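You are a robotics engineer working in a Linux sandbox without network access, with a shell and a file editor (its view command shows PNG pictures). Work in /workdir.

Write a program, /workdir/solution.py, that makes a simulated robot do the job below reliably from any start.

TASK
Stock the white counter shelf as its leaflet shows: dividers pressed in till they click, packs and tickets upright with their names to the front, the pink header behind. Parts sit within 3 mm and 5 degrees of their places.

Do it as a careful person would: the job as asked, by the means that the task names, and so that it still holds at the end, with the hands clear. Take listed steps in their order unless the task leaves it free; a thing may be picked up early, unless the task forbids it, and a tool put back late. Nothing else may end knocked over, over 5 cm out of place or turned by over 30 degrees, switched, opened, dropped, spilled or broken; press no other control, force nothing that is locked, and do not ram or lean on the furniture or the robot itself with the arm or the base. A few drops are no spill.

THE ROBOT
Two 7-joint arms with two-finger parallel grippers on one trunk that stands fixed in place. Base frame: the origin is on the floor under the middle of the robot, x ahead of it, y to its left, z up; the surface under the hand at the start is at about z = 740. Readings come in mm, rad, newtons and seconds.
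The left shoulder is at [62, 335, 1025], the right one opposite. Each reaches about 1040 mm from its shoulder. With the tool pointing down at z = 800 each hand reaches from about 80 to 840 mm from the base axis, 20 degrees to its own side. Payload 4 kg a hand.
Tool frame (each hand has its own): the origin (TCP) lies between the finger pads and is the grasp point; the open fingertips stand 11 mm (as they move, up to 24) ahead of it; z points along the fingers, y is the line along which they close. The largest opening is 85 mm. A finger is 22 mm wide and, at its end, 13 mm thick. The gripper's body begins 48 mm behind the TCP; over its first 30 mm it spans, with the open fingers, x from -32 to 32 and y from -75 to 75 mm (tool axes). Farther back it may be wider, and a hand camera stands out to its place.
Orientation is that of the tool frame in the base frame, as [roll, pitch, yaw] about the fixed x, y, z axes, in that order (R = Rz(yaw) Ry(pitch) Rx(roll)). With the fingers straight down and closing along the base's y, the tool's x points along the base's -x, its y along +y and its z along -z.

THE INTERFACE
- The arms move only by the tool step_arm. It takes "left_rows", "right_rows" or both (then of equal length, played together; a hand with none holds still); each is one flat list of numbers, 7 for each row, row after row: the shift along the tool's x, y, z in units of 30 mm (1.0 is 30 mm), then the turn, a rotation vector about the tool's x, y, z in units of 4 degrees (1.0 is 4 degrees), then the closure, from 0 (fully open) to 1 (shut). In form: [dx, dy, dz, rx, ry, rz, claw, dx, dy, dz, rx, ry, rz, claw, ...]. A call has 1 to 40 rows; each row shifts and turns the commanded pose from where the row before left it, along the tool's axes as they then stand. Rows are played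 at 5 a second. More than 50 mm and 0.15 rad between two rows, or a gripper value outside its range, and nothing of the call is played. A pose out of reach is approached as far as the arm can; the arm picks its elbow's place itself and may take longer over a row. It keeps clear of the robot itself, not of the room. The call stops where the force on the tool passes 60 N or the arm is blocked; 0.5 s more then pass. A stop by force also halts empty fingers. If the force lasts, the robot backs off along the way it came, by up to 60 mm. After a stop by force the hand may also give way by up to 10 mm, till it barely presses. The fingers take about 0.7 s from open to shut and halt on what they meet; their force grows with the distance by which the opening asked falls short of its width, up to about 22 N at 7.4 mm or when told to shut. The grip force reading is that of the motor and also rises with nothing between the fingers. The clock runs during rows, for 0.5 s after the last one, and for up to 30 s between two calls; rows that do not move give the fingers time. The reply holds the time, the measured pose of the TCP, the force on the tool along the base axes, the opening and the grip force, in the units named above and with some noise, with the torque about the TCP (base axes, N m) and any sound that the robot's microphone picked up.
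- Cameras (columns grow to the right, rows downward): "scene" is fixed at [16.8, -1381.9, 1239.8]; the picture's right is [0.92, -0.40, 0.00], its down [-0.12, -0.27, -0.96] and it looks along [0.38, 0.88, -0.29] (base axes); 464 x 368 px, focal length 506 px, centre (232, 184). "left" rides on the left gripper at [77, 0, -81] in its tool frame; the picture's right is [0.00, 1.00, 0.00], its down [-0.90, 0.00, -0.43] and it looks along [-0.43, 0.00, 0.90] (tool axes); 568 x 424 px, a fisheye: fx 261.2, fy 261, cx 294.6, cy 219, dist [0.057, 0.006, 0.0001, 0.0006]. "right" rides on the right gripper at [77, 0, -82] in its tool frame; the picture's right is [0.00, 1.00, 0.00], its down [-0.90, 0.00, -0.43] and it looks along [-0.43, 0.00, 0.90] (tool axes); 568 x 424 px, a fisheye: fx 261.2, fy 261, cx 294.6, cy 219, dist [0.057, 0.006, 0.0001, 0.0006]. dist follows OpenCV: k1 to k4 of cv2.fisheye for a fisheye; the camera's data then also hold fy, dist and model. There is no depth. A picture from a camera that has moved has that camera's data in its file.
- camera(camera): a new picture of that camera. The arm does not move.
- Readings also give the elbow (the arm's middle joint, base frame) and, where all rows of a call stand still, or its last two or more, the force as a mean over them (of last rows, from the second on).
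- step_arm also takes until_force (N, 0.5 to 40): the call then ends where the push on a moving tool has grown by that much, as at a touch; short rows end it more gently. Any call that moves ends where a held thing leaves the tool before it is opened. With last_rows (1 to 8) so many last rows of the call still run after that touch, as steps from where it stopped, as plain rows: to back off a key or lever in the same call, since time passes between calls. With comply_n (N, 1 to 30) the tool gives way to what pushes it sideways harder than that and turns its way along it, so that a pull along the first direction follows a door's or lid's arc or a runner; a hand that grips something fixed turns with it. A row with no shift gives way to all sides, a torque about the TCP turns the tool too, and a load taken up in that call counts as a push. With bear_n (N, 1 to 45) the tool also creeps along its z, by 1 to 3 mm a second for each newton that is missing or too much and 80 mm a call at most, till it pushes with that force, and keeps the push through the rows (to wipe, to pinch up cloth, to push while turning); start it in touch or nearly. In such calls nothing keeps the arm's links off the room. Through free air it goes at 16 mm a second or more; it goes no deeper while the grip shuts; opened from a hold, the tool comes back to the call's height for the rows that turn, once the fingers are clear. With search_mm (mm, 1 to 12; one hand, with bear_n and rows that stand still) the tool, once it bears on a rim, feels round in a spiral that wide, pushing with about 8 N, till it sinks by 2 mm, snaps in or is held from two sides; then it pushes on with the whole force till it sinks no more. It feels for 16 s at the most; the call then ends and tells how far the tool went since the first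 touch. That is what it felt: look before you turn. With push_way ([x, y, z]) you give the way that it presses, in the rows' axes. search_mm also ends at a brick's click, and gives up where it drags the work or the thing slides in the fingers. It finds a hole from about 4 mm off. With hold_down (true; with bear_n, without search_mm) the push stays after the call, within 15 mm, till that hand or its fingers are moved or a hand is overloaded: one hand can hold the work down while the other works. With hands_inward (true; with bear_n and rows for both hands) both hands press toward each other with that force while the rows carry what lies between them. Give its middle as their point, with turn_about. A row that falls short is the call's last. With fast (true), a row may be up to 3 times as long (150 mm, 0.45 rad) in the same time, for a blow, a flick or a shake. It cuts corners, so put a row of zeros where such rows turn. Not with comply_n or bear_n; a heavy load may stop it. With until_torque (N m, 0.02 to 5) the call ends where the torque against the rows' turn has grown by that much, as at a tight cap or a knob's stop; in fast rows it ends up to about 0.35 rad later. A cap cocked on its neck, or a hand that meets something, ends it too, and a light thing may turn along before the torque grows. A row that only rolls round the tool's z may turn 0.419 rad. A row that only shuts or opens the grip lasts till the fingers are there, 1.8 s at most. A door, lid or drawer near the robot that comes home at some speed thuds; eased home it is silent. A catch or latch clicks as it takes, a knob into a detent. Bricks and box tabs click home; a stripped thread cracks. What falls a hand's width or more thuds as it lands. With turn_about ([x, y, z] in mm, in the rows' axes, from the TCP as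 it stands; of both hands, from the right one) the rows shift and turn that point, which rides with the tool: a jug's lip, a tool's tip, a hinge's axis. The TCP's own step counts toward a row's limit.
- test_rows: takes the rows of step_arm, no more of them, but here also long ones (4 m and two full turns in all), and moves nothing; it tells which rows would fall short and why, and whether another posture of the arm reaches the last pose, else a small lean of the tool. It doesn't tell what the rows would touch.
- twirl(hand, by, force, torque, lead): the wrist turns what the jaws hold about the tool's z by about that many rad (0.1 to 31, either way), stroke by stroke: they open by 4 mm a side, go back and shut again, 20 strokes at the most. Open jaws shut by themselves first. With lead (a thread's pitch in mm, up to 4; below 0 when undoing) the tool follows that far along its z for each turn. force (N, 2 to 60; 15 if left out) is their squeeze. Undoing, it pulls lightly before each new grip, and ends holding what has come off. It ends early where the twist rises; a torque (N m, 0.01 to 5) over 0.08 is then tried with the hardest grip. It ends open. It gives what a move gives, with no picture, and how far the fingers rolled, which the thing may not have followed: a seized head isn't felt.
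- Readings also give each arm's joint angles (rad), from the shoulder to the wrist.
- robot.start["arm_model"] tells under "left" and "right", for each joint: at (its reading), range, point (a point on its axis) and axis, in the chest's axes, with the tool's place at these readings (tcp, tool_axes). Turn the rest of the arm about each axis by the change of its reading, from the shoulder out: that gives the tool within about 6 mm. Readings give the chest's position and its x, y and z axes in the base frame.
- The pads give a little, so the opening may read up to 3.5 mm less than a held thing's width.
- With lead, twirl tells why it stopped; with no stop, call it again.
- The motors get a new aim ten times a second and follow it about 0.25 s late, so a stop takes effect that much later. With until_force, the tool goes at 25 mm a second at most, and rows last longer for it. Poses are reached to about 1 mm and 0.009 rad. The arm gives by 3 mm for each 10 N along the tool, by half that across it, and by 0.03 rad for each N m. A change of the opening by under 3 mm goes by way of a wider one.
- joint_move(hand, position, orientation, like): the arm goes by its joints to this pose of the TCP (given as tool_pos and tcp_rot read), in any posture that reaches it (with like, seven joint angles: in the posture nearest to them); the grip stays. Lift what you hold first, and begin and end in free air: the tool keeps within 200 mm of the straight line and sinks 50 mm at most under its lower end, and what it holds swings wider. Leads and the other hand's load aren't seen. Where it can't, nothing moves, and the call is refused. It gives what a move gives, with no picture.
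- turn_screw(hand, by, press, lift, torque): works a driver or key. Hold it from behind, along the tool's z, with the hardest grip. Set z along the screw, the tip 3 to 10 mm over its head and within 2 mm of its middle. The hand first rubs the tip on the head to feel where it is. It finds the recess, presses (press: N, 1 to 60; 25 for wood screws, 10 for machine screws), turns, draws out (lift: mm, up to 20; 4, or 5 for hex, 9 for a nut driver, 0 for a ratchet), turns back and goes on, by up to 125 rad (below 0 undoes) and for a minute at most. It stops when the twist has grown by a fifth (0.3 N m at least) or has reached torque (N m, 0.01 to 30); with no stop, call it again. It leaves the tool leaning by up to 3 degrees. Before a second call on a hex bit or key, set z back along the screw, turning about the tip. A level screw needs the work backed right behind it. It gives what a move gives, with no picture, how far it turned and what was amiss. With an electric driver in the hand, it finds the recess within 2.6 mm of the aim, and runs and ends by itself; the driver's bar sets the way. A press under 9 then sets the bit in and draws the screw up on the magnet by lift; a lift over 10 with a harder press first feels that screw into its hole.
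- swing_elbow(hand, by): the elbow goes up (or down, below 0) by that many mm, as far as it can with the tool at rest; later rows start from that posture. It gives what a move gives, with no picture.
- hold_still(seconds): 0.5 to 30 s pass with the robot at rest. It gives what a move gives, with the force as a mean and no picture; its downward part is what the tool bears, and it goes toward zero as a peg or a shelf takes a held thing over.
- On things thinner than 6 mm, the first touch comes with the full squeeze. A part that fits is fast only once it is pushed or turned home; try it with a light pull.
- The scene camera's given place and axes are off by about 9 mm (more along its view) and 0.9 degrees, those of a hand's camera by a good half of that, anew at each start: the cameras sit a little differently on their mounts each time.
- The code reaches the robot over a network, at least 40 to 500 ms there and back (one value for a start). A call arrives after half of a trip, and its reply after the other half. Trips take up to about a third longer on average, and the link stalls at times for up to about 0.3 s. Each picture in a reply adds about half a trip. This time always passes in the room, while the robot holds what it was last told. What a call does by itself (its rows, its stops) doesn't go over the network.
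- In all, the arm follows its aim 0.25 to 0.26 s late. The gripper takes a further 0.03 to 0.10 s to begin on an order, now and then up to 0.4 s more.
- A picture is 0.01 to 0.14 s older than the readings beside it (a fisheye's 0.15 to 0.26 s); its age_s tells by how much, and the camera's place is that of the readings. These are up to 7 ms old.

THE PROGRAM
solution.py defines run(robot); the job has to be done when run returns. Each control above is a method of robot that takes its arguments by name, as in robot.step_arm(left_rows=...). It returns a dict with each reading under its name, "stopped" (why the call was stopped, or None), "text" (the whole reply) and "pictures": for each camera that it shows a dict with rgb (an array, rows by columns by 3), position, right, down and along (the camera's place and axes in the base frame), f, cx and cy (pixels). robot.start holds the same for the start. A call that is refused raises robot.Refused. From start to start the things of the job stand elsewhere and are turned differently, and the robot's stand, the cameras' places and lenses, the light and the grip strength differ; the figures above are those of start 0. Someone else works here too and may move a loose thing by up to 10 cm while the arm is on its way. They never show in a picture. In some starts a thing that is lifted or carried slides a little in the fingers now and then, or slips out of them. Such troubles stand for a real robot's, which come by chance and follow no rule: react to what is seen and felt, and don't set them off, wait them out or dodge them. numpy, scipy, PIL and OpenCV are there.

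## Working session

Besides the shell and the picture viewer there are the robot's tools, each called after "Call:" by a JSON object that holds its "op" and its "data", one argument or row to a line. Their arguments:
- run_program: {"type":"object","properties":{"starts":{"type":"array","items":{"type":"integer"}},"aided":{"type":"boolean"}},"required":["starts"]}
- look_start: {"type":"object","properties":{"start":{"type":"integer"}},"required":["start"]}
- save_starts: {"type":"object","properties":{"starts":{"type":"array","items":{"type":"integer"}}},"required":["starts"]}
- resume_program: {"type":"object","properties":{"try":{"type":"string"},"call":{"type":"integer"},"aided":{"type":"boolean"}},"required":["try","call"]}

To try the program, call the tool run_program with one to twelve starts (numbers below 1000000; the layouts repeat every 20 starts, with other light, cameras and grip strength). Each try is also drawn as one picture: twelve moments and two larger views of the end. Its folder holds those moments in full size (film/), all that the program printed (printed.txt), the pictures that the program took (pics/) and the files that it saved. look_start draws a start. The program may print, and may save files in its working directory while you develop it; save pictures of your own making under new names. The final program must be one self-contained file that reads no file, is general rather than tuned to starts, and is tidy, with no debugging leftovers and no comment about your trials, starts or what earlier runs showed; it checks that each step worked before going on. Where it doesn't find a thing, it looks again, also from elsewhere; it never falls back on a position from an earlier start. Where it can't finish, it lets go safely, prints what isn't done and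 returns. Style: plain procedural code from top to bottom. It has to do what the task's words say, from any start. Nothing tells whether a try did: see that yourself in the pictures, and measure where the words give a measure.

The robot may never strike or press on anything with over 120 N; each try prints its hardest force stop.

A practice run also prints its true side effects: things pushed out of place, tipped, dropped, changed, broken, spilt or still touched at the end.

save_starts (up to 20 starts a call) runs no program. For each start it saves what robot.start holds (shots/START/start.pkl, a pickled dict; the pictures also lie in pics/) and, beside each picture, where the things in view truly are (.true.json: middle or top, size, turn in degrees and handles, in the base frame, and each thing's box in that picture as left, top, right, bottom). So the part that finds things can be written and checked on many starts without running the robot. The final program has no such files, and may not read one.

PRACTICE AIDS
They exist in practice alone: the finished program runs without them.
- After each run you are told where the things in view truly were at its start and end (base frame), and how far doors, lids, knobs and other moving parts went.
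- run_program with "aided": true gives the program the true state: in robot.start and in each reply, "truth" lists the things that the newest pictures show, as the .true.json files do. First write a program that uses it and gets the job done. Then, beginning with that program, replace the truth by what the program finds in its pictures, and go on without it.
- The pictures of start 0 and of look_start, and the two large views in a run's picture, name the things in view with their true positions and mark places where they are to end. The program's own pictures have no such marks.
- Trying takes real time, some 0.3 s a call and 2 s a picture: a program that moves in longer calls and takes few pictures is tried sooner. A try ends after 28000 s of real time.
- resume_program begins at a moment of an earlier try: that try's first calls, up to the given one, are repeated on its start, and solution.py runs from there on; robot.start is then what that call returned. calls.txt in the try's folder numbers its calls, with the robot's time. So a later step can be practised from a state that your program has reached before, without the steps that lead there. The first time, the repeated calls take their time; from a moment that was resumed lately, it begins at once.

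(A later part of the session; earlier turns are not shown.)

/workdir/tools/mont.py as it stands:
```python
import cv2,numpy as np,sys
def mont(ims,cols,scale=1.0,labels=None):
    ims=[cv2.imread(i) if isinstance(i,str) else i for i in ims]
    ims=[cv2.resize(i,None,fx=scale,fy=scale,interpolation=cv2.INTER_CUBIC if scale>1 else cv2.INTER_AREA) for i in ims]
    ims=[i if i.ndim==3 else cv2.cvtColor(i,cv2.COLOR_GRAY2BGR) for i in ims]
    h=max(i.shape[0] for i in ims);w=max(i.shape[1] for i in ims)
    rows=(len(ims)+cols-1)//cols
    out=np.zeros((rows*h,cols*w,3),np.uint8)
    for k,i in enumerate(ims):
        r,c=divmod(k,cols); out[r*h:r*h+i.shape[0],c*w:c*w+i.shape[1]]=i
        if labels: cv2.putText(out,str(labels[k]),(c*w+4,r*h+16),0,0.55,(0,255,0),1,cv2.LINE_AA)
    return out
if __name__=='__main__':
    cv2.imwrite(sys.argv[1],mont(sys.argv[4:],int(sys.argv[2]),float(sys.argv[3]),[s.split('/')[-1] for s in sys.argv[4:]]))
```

```bash
cd /workdir && cat dev/p5_job.py dev/rec.py
```

```text
# Handling the parts.

# For each kind: the turn that lays the fingers' line across the part, its width there, the room that the
# open fingers may leave, and places for the TCP in the part's frame, the best first.
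GRIPS = {'divider': (90, 3.0, (20, 11), [(0, 0, 22), (0, 20, 22), (0, -20, 22)]),
         'pack': (0, 43.5, (18, 10, 5), [(0, 0, 38), (15, 0, 38), (-15, 0, 38)]),
         'ticket': (90, 56.0, (9,), [(0, -3.5, 18)]),
         'header': (0, 4.0, (20,), [(0, 0, 24)])}
# How far above its seat a part may come to rest on a rim.
RIM = {'divider': 17.0, 'ticket': 11.0, 'header': 16.0}
HOVER = {'divider': 40, 'pack': 36, 'ticket': 36, 'header': 44}
PACK_SHORT, PUSH_LEAN = 6.0, 18.0
ATTEMPTS = 8


def places_of(part):
    """The places that the leaflet shows for such a part, in the shelf's frame, in the order of filling."""
    u = LANES.get(part['colour'])
    return {'divider': [(96, 0, 37), (0, 0, 37), (-96, 0, 37)], 'pack': [(u, 29, 55.75), (u, -29, 55.75)],
            'ticket': [(u, -75, 29)], 'header': [(0, 68, 106)]}[part['kind']]


def seats(part):
    """The poses in which a part is where it belongs."""
    return [shelf['pose'] @ shift(*part['place']) @ flip for flip in FLIPS[:2 if part['kind'] in ('divider', 'header') else 1]]


def nearest_seat(part):
    return min(seats(part), key=lambda seat: apart(seat, part['pose'])[1])


def is_seated(part):
    distance, angle = apart(part['pose'], nearest_seat(part))
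    return not part['hand'] and distance < 2.2 and angle < 3.5 and part.get('clicked', part['kind'] != 'divider')


def grips_of(kind):
    """Ways to hold a part, as the tool's pose in the part's frame and the opening to come with."""
    across, width, spares, points = GRIPS[kind]
    return [(shift(*point) @ turn('z', across + half) @ DOWN, width + spare)
            for point in points for spare in spares for half in (0, 180)]


def choose_grip(hand, part, goals):
    """The grip with enough room that this hand can take here and bring to one of the goals, or None."""
    best, best_score = None, 0
    for i, (grip, width) in enumerate(grips_of(part['kind'])):
        T = part['pose'] @ grip
        ends = [goal for goal in goals if reaches(hand, goal @ grip, shift(z=30) @ goal @ grip)]
        if ends and tilt(T) > 130 and reaches(hand, T, shift(z=HOVER[part['kind']]) @ T):
            goal = min(ends, key=lambda goal: abs(wrist_turn(hand, goal @ grip) - wrist_turn(hand, T)))
            room = room_for(width, [T], all_but(part))
            wrists = abs(wrist_turn(hand, T)) + abs(wrist_turn(hand, goal @ grip))
            score = min(room, 4) + 0.02 * min(room, 30) + 4 - 0.15 * (i // 2) - 0.002 * wrists
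            if room > -1 and score > best_score:
                best, best_score = (grip, width, goal), score
    return best


def still_held(part):
    return part['hand'] and 0.5 * part['width'] < opening(part['hand']) < part['width'] + 4


def check_held(part):
    part['pose'] = tool(part['hand']) @ part['held']
    if not still_held(part):
        raise Mishap(f'the {name(part)} is not in the fingers')


def pick_up(hand, part, grip, width, goal):
    """Grips the part after a last look from just above it."""
    kind = part['kind']
    make_way_for(hand)
    set_opening(hand, width)
    for _ in range(3):
        travel(hand, shift(z=HOVER[kind]) @ part['pose'] @ grip)
        give = [0.7, 5, 0, 0, 0, 0.05] if kind == 'header' else ON_THE_LEVEL
        pose, quality = fit_part(part, [look(hand)], part['pose'], give, all_but(part), rough=kind == 'pack')
        change = max(apart(pose, part['pose']))
        note('hover', name(part), (inv(part['pose']) @ pose)[:3, 3], heading(inv(part['pose']) @ pose), quality, truth_error(part, pose))
        if quality < 0.5:
            raise Mishap(f'the {name(part)} is not where it was')
        part['pose'] = pose
        if change < 4:
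            break
    T = part['pose'] @ grip
    settle(hand, shift(z=HOVER[kind]) @ T)
    if feel(hand, T, 5, 4):
        raise Mishap(f'the fingers met something at the {name(part)}')
    settle(hand, T)
    off = inv(tool(hand)) @ T
    part.update(hand=hand, goal=goal, width=GRIPS[kind][1], held=twist([off[0, 3], 0, off[2, 3], 0, rotvec(off)[1], 0]) @ inv(grip))
    part.pop('clicked', None)
    set_opening(hand, 0)
    check_held(part)


def measure_held(part):
    """Measures how the part sits between the pads, where it may slide and swing; it has to show its face."""
    check_held(part)
    hand, held = part['hand'], part['held']
    if part['width'] > 10:
        view, along = look(hand), abs(held[:3, :3].T).round()
        give = np.r_[along @ [0.8, 0, 4], along @ [0, 0.02, 0]]
        fits = [fit_part(part, [view], shift(z=-slid) @ part['pose'], give, rough=False) for slid in (0, 4, 8, 12)]
        pose, quality = max(fits, key=lambda fit: fit[1] + 0.04 * (fit is fits[0]))
        note('held', name(part), (inv(tool(hand)) @ pose - held)[:3, 3], np.degrees(rotvec(inv(tool(hand)) @ pose @ inv(held))), np.array([f[1] for f in fits]), truth_error(part, pose))
        if quality > 0.45:
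            part['held'] = inv(tool(hand)) @ pose


def carry(part, goal):
    move(part['hand'], *route(part, goal), speed=30)
    measure_held(part)


def let_go(part):
    """Opens the fingers a little and draws them back off the part."""
    check_held(part)
    hand, part['hand'] = part['hand'], None
    set_opening(hand, part['width'] + (4.5 if part['kind'] == 'pack' else 9))
    move(hand, tool(hand) @ shift(z=-38), speed=5)


def set_down(part, pose):
    """Lowers the part until it stands."""
    hand, aim = part['hand'], pose @ inv(part['held'])
    if not feel(hand, shift(z=12) @ aim, 5, 3):
        settle(hand, shift(z=12) @ aim)
    touched = feel(hand, shift(z=-6) @ aim, 3, 1)
    note('set down', touched, (inv(pose) @ tool(hand) @ part['held'])[:3, 3], truth_error(part, pose))
    if not touched or tool(hand)[2, 3] > aim[2, 3] + 11:
        raise Mishap(f'the {name(part)} does not stand where it should')
    part['held'] = inv(tool(hand)) @ shift(z=aim[2, 3] - tool(hand)[2, 3]) @ tool(hand) @ part['held']
    let_go(part)


def put_in_lane(part):
    """Brings a pack in over the lane's front and stands it short of its seat, to leave room for the rear finger."""
    hand, seat = part['hand'], seats(part)[0]
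    short, lift = seat @ shift(y=-PACK_SHORT), shift(z=CARRY_HEIGHT - 20)
    carry(part, lift @ seat @ shift(y=-108 - part['place'][1]))
    settle(hand, lift @ seat @ shift(y=-108 - part['place'][1]) @ inv(part['held']))
    if feel(hand, lift @ short @ inv(part['held']), 8, 5):
        raise Mishap(f'the {name(part)} met something')
    set_down(part, short)


def stands_short(part):
    off = inv(nearest_seat(part)) @ part['pose']
    return part['kind'] == 'pack' and -13 < off[1, 3] < 1 and abs(off[::2, 3]).max() < 2 and tilt(off) < 5 and abs(heading(off)) < 10


def push_home(part):
    """Slides a pack back to its seat with the fingertips, low on its front so that it does not tip."""
    hand, seat = 'right', seats(part)[0]
    make_way_for(hand)
    set_opening(hand, 26)
    fingers = shift(0, -22, -18) @ turn('x', PUSH_LEAN) @ turn('z', -90) @ DOWN @ shift(-11, 0, -fingertip(26))
    before = seat @ shift(y=(inv(seat) @ part['pose'])[1, 3] - 7) @ fingers
    travel(hand, shift(z=25) @ before)
    if feel(hand, before, 5, 5) or feel(hand, seat @ fingers, 6, 1.5):
        raise Mishap(f'the fingers met something at the {name(part)}')
    note('pushed', name(part), (inv(seat) @ tool(hand) @ inv(fingers))[:3, 3], truth_error(part, seat))
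    part['pose'] = seat
    move(hand, before, shift(z=70) @ before, speed=15)


def put_in_slot(part):
    """Lowers a divider, ticket or header into its groove or slot, feeling for the mouth, and presses it home."""
    kind, hand = part['kind'], part['hand']
    seat = min(seats(part), key=lambda seat: apart(seat, part['goal'])[1])
    axes, above = shelf['pose'][:3, :3], RIM[kind] + 13
    carry(part, shift(*axes @ [0, -8 if kind == 'divider' else 0, above]) @ seat)
    for du, dv in ((0, 0), (0, 1), (1.2, 0), (-1.2, 0), (0, -1), (0, 2.2), (0, -2.2), (2.4, 0), (-2.4, 0)):
        aim = shift(*axes @ [du, dv + 0.6 * (kind == 'divider'), 0]) @ seat @ inv(part['held'])
        move(hand, shift(z=above) @ aim, speed=6)
        settle(hand, shift(z=above) @ aim)
        heard.clear()
        feel(hand, shift(z=-4) @ aim, 4, 1)
        gap = tool(hand)[2, 3] - aim[2, 3]
        note('mouth', name(part), du, dv, gap, (inv(shelf['pose']) @ tool(hand) @ part['held'])[:3, 3] - part['place'], truth_error(part, seat))
        if gap < RIM[kind] - 2:
            feel(hand, shift(z=-gap - 6) @ tool(hand), 12 if kind == 'divider' else 6, 1)
            part['clicked'] = kind != 'divider' or 'snap' in ' '.join(heard)
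            note('home', name(part), tool(hand)[2, 3] - aim[2, 3], heard, truth_error(part, seat))
            if part['clicked'] and tool(hand)[2, 3] - aim[2, 3] < RIM[kind] - 3:
                let_go(part)
                part['pose'] = seat
                return
        move(hand, shift(z=above) @ tool(hand) @ shift(z=gap), speed=6)
        measure_held(part)
    raise Mishap(f'the {name(part)} did not go in')


def free_spots(part):
    """Poses on the bare table, the nearest first, that the right hand reaches with ease."""
    heights = beneath(skyline(all_but(part)), box_corners(part['kind'], part['pose']) - part['pose'][:3, 3], 32)
    spots = [spot for spot in lattice(work_area, 15) if heights[tuple(map_cells(spot))] < 1
             and extension('right', pointing_down(*spot[:2], TABLE + 110, 0)) < 700]
    spots.sort(key=lambda spot: norm(spot - part['pose'][:3, 3]))
    return [shift(*spot[:2] - part['pose'][:2, 3]) @ part['pose'] for spot in spots]


def take_hold(part):
    """Picks the part up, for its seat if the right hand can, else for a spot where it then can."""
    choice = choose_grip('right', part, seats(part))
    if choice:
        return pick_up('right', part, *choice)
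    for spot in free_spots(part)[:30]:
        goals = [spot @ turn('z', angle) for angle in (0, 45, -45, 90, -90)]
        goals = [goal for goal in goals if choose_grip('right', dict(part, pose=goal), seats(part))]
        for hand in HANDS:
            choice = choose_grip(hand, part, goals)
            if choice:
                return pick_up(hand, part, *choice)
    raise Mishap(f'no hand can take the {name(part)}')


def inspect(part):
    """Measures how a part sits after it was put in."""
    seat = nearest_seat(part)
    x, y, z = seat[:3, 3]
    views = [view_from('right', x - 35, y + dy, z - TABLE + 85, -25) for dy in (-75, 45)]
    pose, quality = fit_shelf(views, shelf['pose'], parts)
    note('shelf check', (inv(shelf['pose']) @ pose)[:2, 3], heading(inv(shelf['pose']) @ pose), quality)
    fits = [fit_part(part, views, seat @ shift(y=dv), [3, 3, 1, 0.03, 0.01, 0.05], all_but(part), rough=False) for dv in (0, -4, 4, -8)]
    pose, quality = max(fits, key=lambda fit: fit[1] + 0.04 * (fit is fits[0]))
    note('inspect', name(part), (inv(seat) @ pose)[:3, 3], np.degrees(rotvec(inv(seat) @ pose)), np.array([f[1] for f in fits]), 'TRUE', truth_error(part, seat))
    part['pose'] = pose
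    if quality < 0.4:
        raise Mishap(f'the {name(part)} is not seen in its place')


def advance(part):
    """Takes the next step that brings the part toward its seat."""
    if not part['hand']:
        if stands_short(part):
            push_home(part)
            inspect(part)
        else:
            take_hold(part)
    elif min(apart(part['goal'], seat)[0] for seat in seats(part)) > 20:
        carry(part, shift(z=20) @ part['goal'])
        set_down(part, part['goal'])
    elif part['kind'] == 'pack':
        put_in_lane(part)
    else:
        put_in_slot(part)
        inspect(part)


def raise_hands():
    for hand in HANDS:
        if tool(hand)[2, 3] < TABLE + 140:
            play(hand, way_through(hand, [shift(z=TABLE + 140 - tool(hand)[2, 3]) @ tool(hand)], 15))


def recover(part):
    """After a mishap, finds out where the part is now."""
    if part['hand'] and not still_held(part):
        hand, part['hand'] = part['hand'], None
        part['pose'] = tool(hand) @ part['held']
        note('DROPPED', name(part), part['pose'][:3, 3], truth_now(part))
        set_opening(hand, opening(hand) + 8)
    raise_hands()
    if not part['hand'] and not find_again(part):
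        raise Mishap(f'the {name(part)} was not found')


def put_in(part):
    """Brings one part to its seat, whatever happens on the way."""
    for attempt in range(ATTEMPTS):
        try:
            if attempt:
                recover(part)
            for _ in range(8):
                if is_seated(part):
                    return
                advance(part)
        except (Mishap, robot.Refused) as mishap:
            note('MISHAP', mishap)
            if 'not found' in str(mishap) or 'no hand' in str(mishap): break


def run(the_robot):
    global robot
    robot = the_robot
    reading.update(robot.start)
    survey()
    for kind in ('divider', 'pack', 'ticket', 'header'):
        waiting = [part for part in parts if part['kind'] == kind]
        while waiting:
            taken = [other['place'] for other in parts]
            free = [(next(place for place in places_of(part) if place not in taken), part) for part in waiting]
            place, part = min(free, key=lambda item: (-item[0][1], norm(apply(inv(shelf['pose']), item[1]['pose'][:3, 3]) - [60, -160, 0])))
            waiting = [other for other in waiting if other is not part]
            part['place'] = place
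            put_in(part)
            if not is_seated(part):
                print(f'Not done: the {name(part)} is not in its place.')
                if part['hand']:
                    return
    views_by_shelf('right', [(-30, -90, 210, -20), (-30, 90, 210, 0)])
    travel('right', PARKED['right'])


# ---- development recorder (not part of the final program) ----
import pickle as _pickle, traceback as _tb, builtins as _b
_LOG = []
_TXT = []
def note(*a):
    _TXT.append('[%d] ' % (len(_LOG) - 1) + ' '.join(str(np.round(x, 2).tolist()) if isinstance(x, (np.ndarray, float, np.floating)) else str(x) for x in a))
def truth_error(part, pose):
    """truth minus belief, in the believed frame"""
    for m, kw, r in reversed(_LOG[-3:]):
        c = [t for t in r.get('truth', []) if part['kind'] in t['name'] and (part['kind'] in ('divider', 'header') or part['colour'] in t['name'])]
        if c:
            t = min(c, key=lambda t: norm(np.subtract(t['centre'], pose[:3, 3])))
            d = apply(inv(pose), t['centre'])
            return 'T%s y%.0f t%s' % (np.round(d, 1).tolist(), (t['yaw'] - heading(pose) + 90) % 180 - 90, t['tilt'])
    return 'T?'
def truth_now(part):
    for m, kw, r in reversed(_LOG[-3:]):
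        c = [t for t in r.get('truth', []) if part['kind'] in t['name'] and (part['kind'] in ('divider', 'header') or part['colour'] in t['name'])]
        if c:
            t = min(c, key=lambda t: norm(np.subtract(t['centre'], part['pose'][:3, 3])))
            return 'NOW %s yaw %s tilt %s' % (t['centre'], t['yaw'], t['tilt'])
    return 'NOW ?'
import time as _time
class _Rec:
    def __init__(self, r):
        self._r = r; self.start = r.start; self.Refused = r.Refused
        _LOG.append(('start', {}, r.start))
    def __getattr__(self, name):
        def f(**kw):
            try:
                out = getattr(self._r, name)(**kw)
            except self._r.Refused as e:
                _LOG.append((name, kw, {'refused': str(e)})); note('REFUSED', name, e); raise
            _LOG.append((name, kw, out))
            extra = [l for l in out['text'].split('\n') if not l.startswith(('t:', 'left', 'right', 'chest', 'taken', 'stops so far', 'stopped in'))]
            if name != 'test_rows' and (extra or out.get('stopped')) and not (not extra and 'changed by as much' in out['stopped']): note('   >>', (out.get('stopped') or '')[:90], [e[:120] for e in extra])
            return out
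        return f
_run = run
def run(robot):
    t0 = _time.time()
    try:
        _run(_Rec(robot))
    except Exception:
        _TXT.append(_tb.format_exc()); print(_tb.format_exc()[-700:])
    finally:
        note('END real', _time.time() - t0, 'cpu', _time.process_time(), 'sim', reading.get('t'))
        _pickle.dump(_LOG, open('log.pkl', 'wb')); open('notes.txt', 'w').write('\n'.join(_TXT) + '\n')
```

```bash
cd /workdir && ls tools && cat tools/lib.py tools/hist.py tools/ld.py && ls runs | tail -30 && cat runs/014_start6/notes.txt | cut -c1-220 | head -150
```

```text
a_.py
ba.py
geo.py
hist.py
ld.py
lib.py
mont.py
shelffit.py
shelfmeas.py
t1.py
t10.py
t2.py
t3.py
t4.py
t5.py
t6.py
t7.py
t8.py
t9.py
truth.py
import sys,types,pickle,os
sys.path.insert(0,'/workdir/tools')
from ld import *
from mont import mont
import cv2
def module(parts=('p1_base','p2_see')):
    M=types.ModuleType('M'); src='\n\n'.join(open(f'/workdir/dev/{p}.py').read() for p in parts)
    open('/tmp/M.py','w').write(src); exec(compile(src,'/tmp/M.py','exec'),M.__dict__); M.note=lambda *a:None; return M
class Fake:
    def __init__(s,r): s.r=r
    def camera(s,camera): return s.r
def views_of(M,L):
    V=[]
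    M.wood_tone.clear()
    for h in M.HANDS: M.mount[h]=np.eye(4)
    for i,(m,kw,r) in enumerate(L):
        if 'right_tool_pos' in r: M.reading.clear(); M.reading.update(r)
        if m=='camera' and kw['camera']!='scene':
            M.robot=Fake(r); v=M.look(kw['camera']); v['i']=i; v['truth']=r.get('truth'); V.append(v)
    return V
def all_truth(L):
    d={}
    for m,kw,r in L:
        for t in r.get('truth',[]): d[(t['name'],tuple(t['centre']))]=t
    return list(d.values())
def draw(M,v,pts,scale=1.5,col=(0,0,255),im=None,r=.9):
    if im is None: im=cv2.resize(v['picture']['rgb'][...,::-1],None,fx=scale,fy=scale,interpolation=cv2.INTER_CUBIC)
    for p in (M.project(v,pts) if pts.shape[1]==3 else pts):
        if abs(p).max()<3000: cv2.circle(im,tuple(np.round(((p+.5)*scale-.5)*16).astype(int).tolist()),int(r*16),col,-1,cv2.LINE_AA,4)
    return im
SURVEY=['008_start%d'%s for s in(14,15,22,33,39,45,48,52)]
np.set_printoptions(suppress=True,linewidth=200,precision=3)
ALL=('p1_base','p2_see','p3_room','p4_find','p5_job')
def tpart(M,t):
    n=t['name'];k=[k for k in('pack','divider','ticket','header') if k in n]
    if not k: return None
    k=k[0];c=n.split()[0] if k!='divider' else 'black'
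    z=t['centre'][2]-(.25 if k=='pack' else 0)
    return dict(kind=k,colour=c,pose=M.shift(t['centre'][0],t['centre'][1],z)@M.turn('z',t['yaw']),place=None,hand=None)
def scene(M,run,upto=64):
    """survey views, calibrated; the shelf pose; true parts"""
    L=load(run)
    if run.startswith('008'): upto=len(L)
    V=views_of(M,L[:upto]); f=f'/workdir/runs/{run}/cal.pkl'
    if not os.path.exists(f):
        t=[t for t in L[0][2]['truth'] if 'shelf' in t['name']][0]
        S=M.shift(*t['centre'][:2],740)@M.turn('z',t['yaw'])@M.shift(y=2)
        for h,n in(('left',3),('right',5)):
            vs=[v for v in V[2:] if v['hand']==h][:n]
            for _ in range(2): S,q=M.fit_shelf(vs,S,calibrate=True)
        pickle.dump((S,dict(M.mount)),open(f,'wb'))
    S,mt=pickle.load(open(f,'rb'));M.mount.update(mt)
    for v in V: v.pop('clear',None)
    P=[p for p in (tpart(M,t) for t in all_truth(L[:upto])) if p]
    return V,S,P
RUNS=SURVEY+['014_start%d'%s for s in(7,6,3,1)]
import sys;sys.path.insert(0,'/workdir/tools')
from ld import *
def hist(run,a,b,name,h='right'):
    L=load(run);last=None
    for i in range(a,min(b,len(L))):
        m,kw,r=L[i]
        if r.get(h+'_tool_pos'): last=np.array(r[h+'_tool_pos'])
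        c=[t for t in r.get('truth',[]) if name in t['name']]
        c=sorted(c,key=lambda t:np.linalg.norm(np.array(t['centre'])-last))[:1] if last is not None else c
        print(i,m[:4],len(kw.get(h+'_rows',[]))//7,kw.get('until_force',''),r.get(h+'_tool_pos'),r.get(h+'_gripper_width'),'F',r.get(h+'_ft_force'),r.get(h+'_wrist_torque'),[(t['centre'],t['yaw'],t['tilt']) for t in c],(r.get('stopped') or '').replace('(right hand): the force on the tool changed by as much','')[:30],r.get('heard',''))
if __name__=='__main__': hist(sys.argv[1],int(sys.argv[2]),int(sys.argv[3]),sys.argv[4],*sys.argv[5:])
import pickle,numpy as np
def load(run): return pickle.load(open(f'/workdir/runs/{run}/log.pkl','rb'))
def pics(L):
    out=[]
    for i,(m,kw,r) in enumerate(L):
        if m=='camera': out.append((i,kw['camera'],r['pictures'][kw['camera']],r))
    return out
005_start2
005_start3
008_start14
008_start15
008_start22
008_start33
008_start39
008_start45
008_start48
008_start52
009_start0
010_start0
011_start0
011_start1
011_start10
011_start11
011_start2
011_start3
011_start4
011_start5
011_start6
011_start7
011_start8
011_start9
012_start0
013_start7
014_start1
014_start3
014_start6
014_start7
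[11] shelf left [612.72, -96.94] -87.82 0.94 [-0.47, 1.86, 1.98] [2.53, 1.11, -3.66]
[11] leaflet 103.09
[30] shelf right [613.09, -97.47] -88.11 0.96 [-0.02, -1.09, 3.02] [4.09, -4.92, 3.94]
[58] found white pack [501.13, -383.23] -38.78 0.89 0.84
[58] found yellow pack [526.33, 186.61] -64.03 0.91 0.66
[58] found blue pack [614.51, 198.31] -93.7 0.91 0.87
[58] found black pack [545.23, 313.59] 114.62 0.72 0.74
[58] found white pack [676.35, 326.3] -116.1 0.8 0.88
[58] found yellow pack [684.37, -508.95] 76.88 0.81 0.79
[58] found blue pack [494.49, -389.71] -39.73 0.88 0.28
[58] found black pack [624.38, -372.62] -70.16 0.71 0.75
[58] found divider [448.9, -191.16] 77.95 0.77 0.79
[58] found divider [429.74, -265.58] 58.07 0.62 0.81
[58] found divider [438.87, -128.4] 70.39 0.61 0.82
[58] found pink header [392.34, -424.91] -89.97 0.82 0.99
[58] found white ticket [387.05, 46.92] -89.95 0.3 0.89
[58] found yellow ticket [387.05, 197.18] -90.32 0.5 0.94
[58] found blue ticket [384.41, -25.79] -89.12 0.54 0.53
[58] found black ticket [384.24, 47.32] -89.96 0.58 0.71
[83] found blue pack [566.74, -515.97] -90.85 0.88 0.85
[83] found white ticket [384.34, 48.87] -89.97 0.27 0.9
[89] found white ticket [387.02, 47.03] -90.06 0.36 0.93
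[92] hover divider [0.31, 3.12, 0.0] 0.18 0.97 T[0.2, -0.0, 0.0] y-0 t0
[102] route divider [551.0, -190.88] 40.0 40.0 40.0
[110] mouth divider 0 0 1.6 [-0.19, -0.08, 1.6] T[0.4, 0.2, 1.0] y0 t0
[111]    >> stopped in row 8 (right hand): the force on the tool changed by as much as was asked; the  ['heard: snap']
[112] home divider 0.3 ['', '', 'snap', ''] T[0.4, 0.2, 0.0] y0 t0
[118] shelf check [-0.07, -0.02] -0.01 0.91
[118] inspect divider [0.73, -1.54, -1.22] [2.34, -0.2, 0.57] [0.9, 0.9, 0.61, 0.91] TRUE T[0.4, 0.2, 0.0] y0 t0
[121] hover divider [-0.16, 0.3, 0.0] -0.06 0.97 T[0.6, -0.3, 0.0] y-0 t0
[129] route divider [438.11, -129.34] 40.0 40.0 40.0
[137]    >> stopped in row 32 (right hand): the force on the tool changed by as much as was asked; the ['heard: snap']
[138] mouth divider 0 0 0.2 [-0.27, -0.93, 0.2] T[0.5, 0.1, 0.0] y0 t0
[139] home divider 0.1 ['', 'snap', '', ''] T[0.5, 0.1, 0.0] y0 t0
[145] shelf check [-0.37, 0.26] -0.0 0.91
[145] inspect divider [-0.54, -1.65, -1.99] [3.34, -0.02, -1.02] [0.7, 0.68, 0.59, 0.59] TRUE T[0.5, 0.1, 0.0] y0 t0
[148] hover divider [-0.24, 0.43, 0.0] 0.07 0.84 T[1.2, 1.4, 1.9] y1 t0
[158]    >>  ['heard: pop']
[158] route divider [595.03, -102.22] 103.0 40.0 40.0
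[166] mouth divider 0 0 1.37 [-0.26, 0.71, 1.38] T[0.5, 1.1, 3.0] y0 t3
[167] home divider -0.73 ['', '', ''] T[0.5, 0.1, 1.0] y0 t1
[172] mouth divider 0 1 -0.23 [0.06, 1.35, -0.22] T[0.5, 0.1, 1.0] y0 t1
[173]    >>  ['heard: snap']
[173] home divider -1.73 ['', '', 'snap'] T[0.5, 0.1, 0.0] y0 t0
[179] shelf check [-0.21, 0.17] 0.0 0.91
[179] inspect divider [0.77, -1.8, -0.89] [2.04, -0.27, 0.46] [0.83, 0.82, 0.65, 0.85] TRUE T[0.5, 0.1, 0.0] y0 t0
[183] hover divider [0.41, 0.14, 0.0] 0.18 0.97 T[159.3, -120.3, 11.0] y34 t0
[193] route divider [477.62, -87.44] 40.0 40.0 40.0
[202]    >> stopped in row 5 (right hand): the force on the tool changed by as much as was asked; the  ['heard: snap']
[203]    >> stopped in row 3 (right hand): the force on the tool changed by as much as was asked; the  ['heard: pop']
[203] mouth divider 0 0 0.2 [-0.51, 0.76, 0.2] T[-95.5, 0.1, 0.0] y0 t0
[204] home divider -0.0 ['', 'snap', 'pop', ''] T[-95.5, 0.1, 0.0] y0 t0
[210] shelf check [-0.06, 0.19] 0.08 0.78
[210] inspect divider [0.89, -2.42, -0.98] [2.09, -0.13, 0.5] [0.85, 0.81, 0.63, 0.81] TRUE T[-95.5, 0.1, 0.0] y0 t0
[213] hover divider [-0.57, 1.69, -0.0] -0.51 0.83 T[-95.8, 0.8, 1.1] y0 t0
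[221]    >>  ['heard: snap']
[221] route divider [601.93, -1.79] 103.0 40.0 40.0
[222]    >>  ['heard: pop']
[230] mouth divider 0 0 0.96 [-0.3, -0.02, 0.96] T[-95.5, 0.1, 0.0] y0 t0
[231] home divider -0.04 ['', '', '', ''] T[-95.5, 0.1, 0.0] y0 t0
[240] mouth divider 0 1 0.26 [-0.54, 0.53, 0.26] T[-95.5, 0.1, 0.0] y0 t0
[241]    >>  ['heard: snap']
[241] home divider -0.94 ['', '', '', 'snap'] T[-95.5, 0.1, 0.0] y0 t0
[247] shelf check [-0.26, 0.27] 0.05 0.78
[247] inspect divider [0.75, -2.04, -1.45] [2.3, -0.26, 0.42] [0.92, 0.83, 0.58, 0.83] TRUE T[-95.5, 0.1, 0.0] y0 t0
[250] hover divider [-0.68, 2.28, 0.0] -0.44 0.86 T[0.5, -0.3, 1.4] y0 t0
[255] route divider [601.93, -1.79] 103.0 40.0 40.0
[256]    >>  ['heard: pop']
[262] mouth divider 0 0 28.0 [-0.51, -0.71, 28.0] T[0.6, 0.9, 30.0] y0 t3
[269] mouth divider 0 1 29.7 [-0.59, 1.49, 29.7] T[0.5, -1.1, 31.0] y0 t2
[275] mouth divider 1.2 0 -0.3 [-0.18, 0.78, -0.29] T[0.5, -0.1, 1.0] y0 t1
[276]    >>  ['heard: snap']
[276] home divider -0.8 ['', '', 'snap'] T[0.5, -1.1, 1.0] y0 t1
[282] shelf check [-0.56, 1.55] -0.32 0.89
[282] inspect divider [0.75, -3.95, 0.18] [0.7, -0.1, 0.08] [0.65, 0.8, 0.66, 0.78] TRUE T[-95.6, -0.9, 0.0] y0 t0
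[285] hover divider [-1.21, 2.94, 0.0] -0.7 0.64 T[-95.1, -0.9, -0.0] y1 t0
[292]    >>  ['heard: pop']
[292] route divider [601.93, -1.79] 103.0 40.0 40.0
[299]    >> stopped in row 34 (right hand): the force on the tool changed by as much as was asked; the ['heard: snap']
[300] mouth divider 0 0 0.3 [-0.41, 0.99, 0.31] T[-95.6, -0.9, 0.0] y0 t0
[301] home divider 0.3 ['snap', '', ''] T[-95.6, -0.9, 0.0] y0 t0
[307] shelf check [-0.24, 1.4] -0.31 0.9
[307] inspect divider [0.44, -3.9, 0.03] [0.63, -0.21, 0.02] [0.68, 0.9, 0.65, 0.88] TRUE T[-95.6, -0.9, 0.0] y0 t0
[316] again divider [610.66, -1.33, 766.0] 94.95 0.52 0.31
[316] MISHAP the divider was not found
[319] hover white pack [0.0, -0.06, 0.0] 0.01 0.84 T[-0.3, 0.2, 0.2] y-0 t0
[326] route white pack [500.78, -383.43] 40.0 40.0 40.0
[329] held white pack [0.49, 0.0, -0.01] [-0.0, -0.68, 0.0] [0.75, 0.74, 0.67, 0.48] T[-0.6, -0.3, 0.3] y-1 t0
[339] set down True [-0.91, 0.68, 0.31] T[-1.8, 0.7, 0.2] y0 t1
[345] pushed white pack [0.56, -0.23, 0.16] T[-1.6, -0.3, 0.2] y0 t0
[350] shelf check [-0.31, 1.37] -0.29 0.95
[350] inspect white pack [-1.5, -0.44, 0.66] [0.85, 0.08, 0.01] [0.76, 0.44, 0.54, 0.32] TRUE T[-1.6, -0.3, 0.2] y0 t0
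[354] hover black pack [0.89, -0.05, 0.0] 0.22 0.81 T[-0.3, 0.5, 0.2] y-0 t0
[361] route black pack [506.97, -338.65] 40.0 40.0 40.0
[363] held black pack [-0.22, -0.0, 0.69] [0.0, 0.65, 0.0] [0.81, 0.79, 0.76, 0.29] T[0.2, 0.2, -0.6] y0 t0
[371] set down True [-0.3, 0.11, 0.72] T[-0.6, 0.2, 0.2] y0 t1
[377] pushed black pack [0.32, 0.39, 0.34] T[-0.4, 1.2, 0.2] y0 t0
[382] shelf check [-0.19, 1.34] -0.34 0.94
[382] inspect black pack [0.41, 1.05, 2.42] [2.24, 0.67, 0.22] [0.76, 0.53, 0.77, 0.44] TRUE T[-0.4, 1.2, 0.2] y0 t0
[385] hover black pack [-4.1, 1.78, 0.0] -0.43 0.71 T[3.3, -1.7, -2.2] y0 t0
[387] hover black pack [-0.07, -0.04, 0.0] -0.28 0.71 T[3.4, -1.6, -2.2] y1 t0
[395] route black pack [521.65, -249.99] 87.0 40.0 40.0
[397] held black pack [-2.17, 0.0, 4.76] [-0.0, 0.17, 0.0] [0.57, 0.55, 0.52, 0.47] T[1.7, -0.7, 0.9] y0 t3
[408] set down True [-0.6, 1.18, -0.14] T[1.4, 0.1, 1.2] y0 t3
[414] pushed black pack [0.59, 0.18, 0.9] T[0.6, 0.2, 0.2] y0 t0
[419] shelf check [-0.27, 1.23] -0.33 0.93
[419] inspect black pack [1.26, -0.06, 1.2] [1.35, 0.33, 0.26] [0.72, 0.37, 0.51, 0.47] TRUE T[0.6, 0.2, 0.2] y0 t0
[422] hover yellow pack [-0.39, 0.79, 0.0] -0.41 0.67 T[0.3, -0.0, 0.2] y-1 t0
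[431] route yellow pack [492.3, 134.21] 40.0 40.0 40.0
[433] held yellow pack [-0.1, -0.0, 1.31] [-0.0, -0.5, -0.0] [0.54, 0.53, 0.5, 0.31] T[0.8, 0.0, 1.5] y-1 t0
[445] set down True [-0.21, -0.25, -0.91] T[0.2, -0.5, 0.2] y0 t0
[451] pushed yellow pack [-0.1, -0.48, -0.54] T[0.4, -0.5, 0.2] y0 t0
[456] shelf check [-0.29, 1.24] -0.32 0.96
[456] inspect yellow pack [0.69, -1.82, 1.77] [0.91, -0.05, 0.23] [0.83, 0.58, 0.48, 0.37] TRUE T[0.4, -0.5, 0.2] y0 t0
[460] pushed yellow pack [-0.05, 0.13, 0.04] T[-0.6, -0.5, 0.2] y0 t0
[465] shelf check [-0.06, 1.3] -0.3 0.96
[465] inspect yellow pack [0.8, -1.06, 1.64] [1.2, -0.16, -0.21] [0.82, 0.54, 0.5, 0.31] TRUE T[-0.6, -0.5, 0.2] y0 t0
[469] hover blue pack [0.61, 0.13, 0.0] -0.01 0.88 T[-0.6, 0.1, 0.2] y-0 t0
[475] route blue pack [506.97, -294.32] 40.0 40.0 40.0
[477] held blue pack [-0.05, 0.0, 0.49] [-0.0, -0.03, -0.0] [0.76, 0.72, 0.69, 0.34] T[-0.3, 0.3, -0.6] y0 t1
[489] set down True [0.36, 0.24, -0.19] T[-0.7, 0.4, 0.2] y0 t0
[495] pushed blue pack [-0.22, -0.03, -1.58] T[-0.5, -0.6, 0.2] y0 t0
[500] shelf check [-0.28, 1.23] -0.31 0.97
[500] inspect blue pack [-0.08, -0.75, 0.2] [-0.0, -0.09, -0.38] [0.9, 0.9, 0.57, 0.37] TRUE T[-0.5, -0.6, 0.2] y0 t0
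[504] hover blue pack [0.44, -0.25, 0.0] 0.08 0.88 T[-0.2, 0.8, 0.2] y-0 t0
[507] route blue pack [614.09, 197.89] 40.0 40.0 40.0
[509] held blue pack [1.59, 0.0, -2.48] [-0.0, -1.14, 0.0] [0.32, 0.24, 0.31, 0.28] T[-1.8, -0.2, -2.8] y-0 t0
[515] set down True [-0.18, 0.29, 0.5] T[-0.5, -0.0, 0.2] y-0 t0
[521] hover blue pack [0.0, 0.0, 0.0] 0.0 0.0 T[28.2, -54.6, 0.2] y-0 t0
[521] MISHAP the blue pack is not where it was
[530] again blue pack [450.85, 153.39, 775.75] -93.65 0.88 0.8
[533] hover blue pack [-0.86, 0.05, 0.0] -0.17 0.85 T[0.2, 0.1, 0.2] y-0 t0
[539] route blue pack [450.77, 154.18] 40.0 40.0 40.0
[541] held blue pack [0.02, 0.0, 0.86] [-0.0, 0.32, -0.0] [0.73, 0.69, 0.66, 0.5] T[-0.5, 0.3, 0.1] y0 t0
[550] set down True [0.12, 0.95, -0.26] T[0.4, 1.3, 0.2] y0 t0
[556] pushed blue pack [-0.22, 0.53, 0.24] T[0.6, 0.3, 0.2] y0 t0
[561] shelf check [-0.21, 1.42] -0.34 0.92
[561] inspect blue pack [0.92, -0.26, 0.59] [0.03, -0.18, -0.1] [0.86, 0.52, 0.87, 0.4] TRUE T[0.6, 0.3, 0.2] y0 t0
[565] hover yellow pack [-1.01, -0.07, 0.0] 0.39 0.79 T[0.9, 0.4, 0.2] y-0 t0
[574] route yellow pack [506.97, -338.65] 40.0 40.0 40.0
[577] held yellow pack [-0.66, 0.0, 1.92] [0.0, 0.0, -0.0] [0.58, 0.55, 0.53, 0.45] T[0.2, -0.3, 1.6] y0 t0
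[585] set down True [0.66, -0.79, -1.12] T[1.3, -0.6, 0.2] y0 t0
[591] pushed yellow pack [0.56, -0.44, 0.56] T[1.5, -0.6, 0.2] y0 t0
[596] shelf check [-0.23, 1.25] -0.32 0.89
[596] inspect yellow pack [1.93, -2.01, 2.05] [0.87, -0.11, 0.42] [0.86, 0.58, 0.5, 0.4] TRUE T[1.5, -0.6, 0.2] y0 t0
[599] hover yellow pack [-1.37, 1.69, 0.0] 0.21 0.66 T[1.0, -0.3, -1.8] y-1 t0
[606] route yellow pack [521.65, -57.89] 105.70999908447266 40.0 40.0
[608] held yellow pack [0.95, 0.0, 0.81] [0.0, -0.93, 0.0] [0.56, 0.57, 0.5, 0.4] T[0.7, 0.2, -1.3] y-1 t0
[617] set down True [0.49, -0.4, 2.28] T[0.3, -0.5, 0.2] y0 t1
[623] pushed yellow pack [-1.08, 0.63, -0.68] T[0.6, 0.5, 0.2] y0 t0
```

View /workdir/start0/pics/000_scene.png

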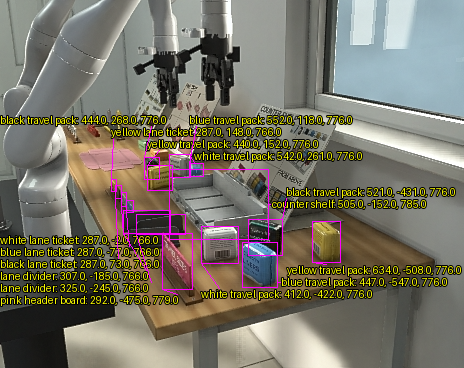

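```bash
cd /workdir && tail -n +151 runs/014_start6/notes.txt | cut -c1-170 | head -90; echo; grep -E "ticket|header" runs/014_start3/notes.txt | cut -c1-170 | head -70
```

```text
[628] shelf check [-0.24, 1.27] -0.32 0.9
[628] inspect yellow pack [1.06, -0.37, 1.75] [1.05, -0.54, 0.19] [0.85, 0.56, 0.66, 0.46] TRUE T[0.6, 0.5, 0.2] y0 t0
[632] hover black pack [-0.08, -0.33, 0.0] 0.16 0.77 T[-1.2, -1.0, 0.2] y0 t0
[638] route black pack [545.2, 313.63] 40.0 40.0 40.0
[640] held black pack [-1.59, 0.0, 3.96] [0.0, 1.15, -0.0] [0.52, 0.48, 0.51, 0.45] T[-2.3, -0.3, 4.4] y0 t0
[647] set down True [0.8, -0.97, -2.91] T[-1.6, -0.8, 0.2] y0 t1
[653] hover black pack [-3.24, 0.21, 0.0] 0.23 0.78 T[0.9, -0.0, 0.3] y0 t0
[663] route black pack [478.71, 207.0] 40.0 40.0 40.0
[666] held black pack [0.68, 0.0, -0.66] [0.0, 0.33, 0.0] [0.78, 0.78, 0.71, 0.37] T[-0.4, -0.6, -0.6] y0 t1
[674] set down True [0.2, 0.02, 0.86] T[-0.5, 0.2, 0.2] y0 t1
[680] pushed black pack [-0.37, 0.37, -0.46] T[-0.3, 0.2, 0.2] y0 t0
[685] shelf check [-0.26, 1.37] -0.4 0.84
[685] inspect black pack [0.14, 0.75, 0.17] [1.16, -0.36, -0.45] [0.72, 0.44, 0.47, 0.46] TRUE T[-0.3, 0.2, 0.2] y0 t0
[689] hover white pack [0.11, 0.62, 0.0] -0.05 0.8 T[-0.6, 1.0, 0.2] y0 t0
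[699] route white pack [677.07, 325.83] 40.0 40.0 40.0
[701] held white pack [0.03, 0.0, -0.65] [0.0, -0.72, 0.0] [0.35, 0.31, 0.3, 0.24] T[-0.1, -0.6, -0.5] y0 t0
[704] set down True [0.58, 0.16, 0.0] T[0.5, 0.3, 0.2] y0 t0
[710] hover white pack [0.22, 0.04, 0.0] 0.34 0.79 T[-0.3, 0.1, 0.2] y-0 t0
[717] route white pack [492.3, 60.32] 40.0 40.0 40.0
[719] held white pack [0.19, -0.0, 1.18] [0.0, -0.29, 0.0] [0.59, 0.66, 0.65, 0.33] T[0.4, 0.2, 0.8] y-1 t0
[730] set down True [0.03, -0.52, -0.98] T[0.3, -0.4, 0.2] y0 t0
[736] pushed white pack [-0.81, 0.39, 0.32] T[-0.5, 0.7, 0.2] y0 t0
[741] shelf check [-0.24, 1.28] -0.29 0.81
[741] inspect white pack [-0.27, 0.03, 0.85] [0.58, -0.2, -0.46] [0.85, 0.53, 0.55, 0.51] TRUE T[-0.5, 0.7, 0.2] y0 t0
[744] hover blue ticket [3.0, 4.02, 0.0] -5.28 0.61 T[-1.6, -1.6, 0.0] y4 t0
[746] hover blue ticket [-0.56, -1.37, 0.0] 4.76 1.0 T[-1.1, -0.1, 0.0] y-0 t0
[748] hover blue ticket [-0.31, 0.11, 0.0] -0.27 1.0 T[-0.8, -0.3, 0.0] y-0 t0
[757] route blue ticket [404.24, -43.11] 56.0 40.0 40.0
[759] held blue ticket [-1.05, 0.0, 0.06] [-0.0, -2.95, -0.0] [0.89, 0.36, 0.0, 0.0] T[-0.2, 0.6, -0.6] y0 t0
[762] mouth blue ticket 0 0 0.18 [-0.35, -0.55, 0.18] T[-0.9, 0.3, 0.0] y0 t3
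[763] home blue ticket 0.18 ['', '', ''] T[-0.9, 0.3, 0.0] y0 t3
[769] shelf check [-0.44, 1.63] -0.36 0.88
[769] inspect blue ticket [-0.44, 1.47, 0.19] [0.25, 0.02, -0.15] [0.94, 0.94, 0.95, 0.59] TRUE T[-0.9, 1.3, 0.0] y0 t0
[772] hover black ticket [0.02, 2.99, 0.0] 0.22 1.0 T[-75.7, 0.1, 0.0] y-0 t0
[782] route black ticket [387.32, 47.92] 40.0 40.0 40.0
[784] held black ticket [-0.53, -0.0, -0.12] [-0.0, -1.83, 0.0] [0.87, 0.86, 0.23, 0.0] T[-372.2, -143.5, -32.4] y-2 t0
[790] mouth black ticket 0 0 11.65 [-0.16, 1.59, 11.65] T[-371.8, -143.7, -3.0] y-2 t0
[792] held black ticket [0.44, -0.0, -0.01] [0.0, 0.53, 0.0] [0.87, 0.84, 0.0, 0.0] T[-371.5, -145.6, -23.4] y-2 t0
[798] mouth black ticket 0 1 11.53 [-0.19, 1.77, 11.53] T[-371.8, -143.7, -3.0] y-2 t0
[800] held black ticket [-0.35, -0.0, 0.19] [-0.0, -1.62, -0.0] [0.87, 0.38, 0.0, 0.0] T[-371.5, -144.0, -32.0] y-2 t0
[803] mouth black ticket 1.2 0 11.26 [2.48, 0.14, 11.26] T[-371.8, -143.7, -3.0] y-2 t0
[805] held black ticket [1.25, -0.01, 3.08] [0.0, 3.56, -0.0] [0.38, 0.84, 0.43, 0.44] T[-373.2, -146.7, -12.7] y-2 t0
[808] mouth black ticket -1.2 0 8.3 [-0.8, -0.04, 8.28] T[-371.8, -143.7, -3.0] y-2 t0
[809] home black ticket 8.3 ['', '', ''] T[-371.8, -143.7, -3.0] y-2 t0
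[811] held black ticket [0.71, -0.0, -0.37] [0.0, 2.34, -0.0] [0.82, 0.45, 0.45, 0.0] T[-370.8, -144.6, -21.4] y-2 t0
[818] mouth black ticket 0 -1 8.75 [0.39, 0.12, 8.74] T[-371.8, -143.7, -3.0] y-2 t0
[819] home black ticket 8.75 ['', '', ''] T[-371.8, -143.7, -3.0] y-2 t0
[821] held black ticket [0.08, 0.0, 0.04] [-0.0, 0.03, -0.0] [0.4, 0.0, 0.0, 0.0] T[-372.7, -143.0, -25.9] y-2 t0
[825] mouth black ticket 0 2.2 -2.65 [-0.76, 2.74, -2.64] T[-371.8, -143.7, -3.0] y-2 t0
[826] home black ticket -2.65 ['', '', ''] T[-371.8, -143.7, -3.0] y-2 t0
[832] shelf check [-0.63, 1.58] -0.31 0.79
[832] inspect black ticket [-0.42, -0.01, 0.56] [-0.1, 0.05, -0.17] [0.91, 0.91, 0.92, 0.65] TRUE T[-371.8, -143.7, -3.0] y-2 t0
[835] hover yellow ticket [0.08, 0.01, 0.0] 0.66 1.0 T[-0.9, -0.1, 0.0] y-0 t0
[845] route yellow ticket [387.54, 197.01] 40.0 40.0 40.0
[847] held yellow ticket [0.01, 0.0, 0.31] [-0.0, -0.1, 0.0] [0.85, 0.84, 0.0, 0.0] T[-0.2, -0.5, 0.0] y-1 t0
[854] mouth yellow ticket 0 0 10.89 [-0.35, -0.23, 10.89] T[0.0, -0.5, 11.0] y0 t0
[856] held yellow ticket [0.4, 0.0, -0.16] [0.0, 1.44, -0.0] [0.85, 0.86, 0.0, 0.0] T[-0.2, -0.6, -0.2] y-0 t0
[864] mouth yellow ticket 0 1 11.07 [0.25, -0.03, 11.06] T[0.0, -0.5, 11.0] y-1 t1
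[866] held yellow ticket [-0.06, 0.0, -0.34] [-0.0, 0.0, -0.0] [0.43, 0.39, 0.0, 0.0] T[-0.1, -0.8, -0.5] y-1 t1
[869] mouth yellow ticket 1.2 0 11.27 [0.84, -0.15, 11.26] T[1.0, -0.6, 11.0] y-1 t1
[871] held yellow ticket [0.11, -0.01, 2.31] [0.0, 0.08, -0.0] [0.0, 0.37, 0.0, 0.0] T[-0.1, -1.3, 1.7] y-1 t1
[878] mouth yellow ticket -1.2 0 11.17 [-0.66, -0.2, 11.16] T[-1.0, -0.5, 11.0] y-1 t1
[880] held yellow ticket [-0.75, 0.0, 0.46] [-0.0, -1.94, -0.0] [0.87, 0.38, 0.0, 0.0] T[0.0, -0.2, -0.1] y-1 t1
[883] mouth yellow ticket 0 -1 10.62 [-0.43, -0.96, 10.62] T[-1.0, -0.5, 11.0] y-1 t0
[885] held yellow ticket [1.36, -0.0, -0.89] [0.0, 3.48, 0.0] [0.87, 0.84, 0.0, 0.0] T[0.4, -1.6, 0.1] y-1 t1
[893] mouth yellow ticket 0 2.2 0.69 [-0.4, 3.12, 0.68] T[-0.9, 2.5, 0.0] y0 t3
[894] home yellow ticket 0.69 ['', '', '', ''] T[-0.9, 1.5, 0.0] y0 t3
[900] shelf check [-0.49, 1.66] -0.27 0.85
[900] inspect yellow ticket [-0.08, 1.17, 0.61] [0.05, 0.09, -0.19] [0.94, 0.95, 0.95, 0.65] TRUE T[-0.9, 1.5, 0.0] y0 t0
[903] hover pink header [0.25, -0.04, 0.0] 0.02 0.99 T[-0.2, -0.3, 0.0] y-0 t0
[908] route pink header [506.97, -161.33] 40.0 106.04000091552734 106.04000091552734
[914] mouth pink header 0 0 -0.1 [-0.2, 0.54, -0.1] T[-0.2, -0.0, 0.0] y0 t0
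[915] home pink header -0.1 ['', '', '', ''] T[-0.2, -0.0, 0.0] y0 t0
[921] shelf check [-0.23, 1.55] -0.26 0.68
[921] inspect pink header [-0.22, 0.57, 0.22] [-0.09, 0.21, -0.16] [0.97, 0.7, 0.98, 0.58] TRUE T[-0.2, -0.0, 0.0] y0 t0
[926] END real 2585.0 cpu 149.63 sim 2189.1

[58] found pink header [342.03, -475.44] -89.99 0.82 0.98
[58] found white ticket [336.52, -2.85] -89.85 0.46 0.92
[58] found yellow ticket [336.36, 147.12] -90.23 0.65 0.95
[58] found blue ticket [333.82, -74.39] -89.79 0.58 0.64
[58] found black ticket [336.27, 71.98] -89.76 0.68 0.72
[765] hover blue ticket [0.0, 0.0, 0.0] -0.0 0.0 T[2.6, 3.2, 0.0] y-0 t0
[765] MISHAP the blue ticket is not where it was
[774] again blue ticket [336.92, -77.94, 766.0] 90.22 0.59 0.91
[777] hover blue ticket [0.27, 0.28, 0.0] -0.14 0.89 T[0.7, -0.4, 0.0] y-0 t0
[784] route blue ticket [441.59, -152.28] 40.0 40.0 40.0
[787] held blue ticket [-0.04, 0.0, -0.87] [-0.0, 0.02, 0.0] [0.39, 0.39, 0.0, 0.0] T[-0.4, -0.6, -0.8] y0 t0
[790] mouth blue ticket 0 0 11.1 [-0.16, 0.24, 11.1] T[0.1, -0.3, 11.0] y-0 t0
[792] held blue ticket [-0.02, 0.0, -0.58] [0.0, 0.01, 0.0] [0.39, 0.37, 0.0, 0.0] T[-0.1, -0.2, -0.3] y1 t0
[795] mouth blue ticket 0 1 0.0 [-0.13, 1.61, 0.01] T[0.1, 0.7, 0.0] y-0 t0
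[796] home blue ticket 0.0 ['', '', ''] T[0.1, 0.7, 0.0] y-0 t0
[803] inspect blue ticket [0.09, 0.61, 0.47] [0.12, 0.08, 0.1] [0.92, 0.9, 0.92, 0.49] TRUE T[0.1, 0.7, 0.0] y-0 t0
[807] hover white ticket [-0.45, -0.01, 0.0] 0.06 1.0 T[-0.4, 0.5, 0.0] y-0 t0
[812] route white ticket [336.61, -2.18] 40.0 40.0 40.0
[814] held white ticket [0.22, 0.0, -0.26] [-0.0, -0.78, -0.0] [0.91, 0.84, 0.82, 0.34] T[0.3, 0.6, -0.3] y0 t0
[820] mouth white ticket 0 0 0.01 [0.08, 0.27, 0.01] T[0.1, 0.3, 0.0] y-0 t1
[821] home white ticket 0.01 ['', '', ''] T[0.1, 0.3, 0.0] y-0 t1
[828] inspect white ticket [0.5, -0.41, -1.78] [1.41, -0.3, -0.19] [0.88, 0.83, 0.89, 0.58] TRUE T[0.1, 0.3, 0.0] y-0 t0
[832] hover black ticket [0.45, 0.45, 0.0] -0.46 1.0 T[-1.5, 0.3, 0.0] y0 t0
[839] route black ticket [441.59, -182.01] 40.0 40.0 40.0
[841] held black ticket [0.02, 0.0, -0.03] [0.0, 0.02, 0.0] [0.4, 0.38, 0.0, 0.0] T[0.0, 0.4, -0.7] y0 t0
[844] mouth black ticket 0 0 11.5 [-0.65, -0.48, 11.5] T[-0.9, -0.1, 11.0] y-0 t0
[846] held black ticket [-0.34, 0.0, 0.28] [-0.0, -0.16, 0.0] [0.4, 0.39, 0.0, 0.0] T[0.5, -0.0, -0.1] y-0 t0
[853] mouth black ticket 0 1 0.7 [0.24, 1.54, 0.69] T[0.1, 1.9, 0.0] y-0 t0
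[854] home black ticket 0.6 ['', '', ''] T[0.1, 1.9, 0.0] y-0 t0
[861] inspect black ticket [1.04, 0.62, -1.9] [1.07, -0.15, -0.44] [0.88, 0.86, 0.89, 0.6] TRUE T[0.1, 1.9, 0.0] y-0 t0
[865] hover black ticket [0.0, -0.0, 0.0] 0.0 0.0 T[-0.9, 1.3, 1.9] y0 t0
[865] MISHAP the black ticket is not where it was
[874] again black ticket [504.37, -289.62, 766.0] 91.05 0.59 0.69
[874] MISHAP no hand can take the black ticket
[877] hover yellow ticket [0.43, 0.49, 0.0] 0.16 1.0 T[-1.3, 0.2, 0.0] y0 t0
[884] route yellow ticket [336.84, 146.98] 40.0 40.0 40.0
[886] held yellow ticket [-0.01, -0.0, -0.31] [-0.0, 0.01, -0.0] [0.38, 0.35, 0.0, 0.0] T[0.1, -0.1, 0.1] y0 t0
[889] mouth yellow ticket 0 0 -0.1 [-0.8, 0.53, -0.11] T[-0.9, 0.5, 0.0] y-0 t0
[890] home yellow ticket -0.1 ['', '', ''] T[-0.9, 0.5, 0.0] y-0 t0
[897] inspect yellow ticket [-0.05, -0.08, 0.7] [-0.6, -0.15, -0.04] [0.96, 0.82, 0.96, 0.62] TRUE T[-0.9, 0.5, 0.0] y-0 t0
[901] hover pink header [0.09, -0.48, 0.0] 0.08 0.99 T[-0.5, 0.4, 0.0] y-0 t0
[911] route pink header [470.85, -167.15] 40.0 280.4700012207031 280.4700012207031
[916] mouth pink header 0 0 -0.2 [-0.06, 0.17, -0.2] T[-0.2, 0.6, 0.0] y-0 t0
[917] home pink header -0.2 ['', '', ''] T[-0.2, 0.6, 0.0] y-0 t0
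[924] inspect pink header [-0.2, 0.33, 0.36] [0.7, -0.06, 0.13] [0.9, 0.8, 0.86, 0.61] TRUE T[-0.2, 0.6, 0.0] y-0 t0
```

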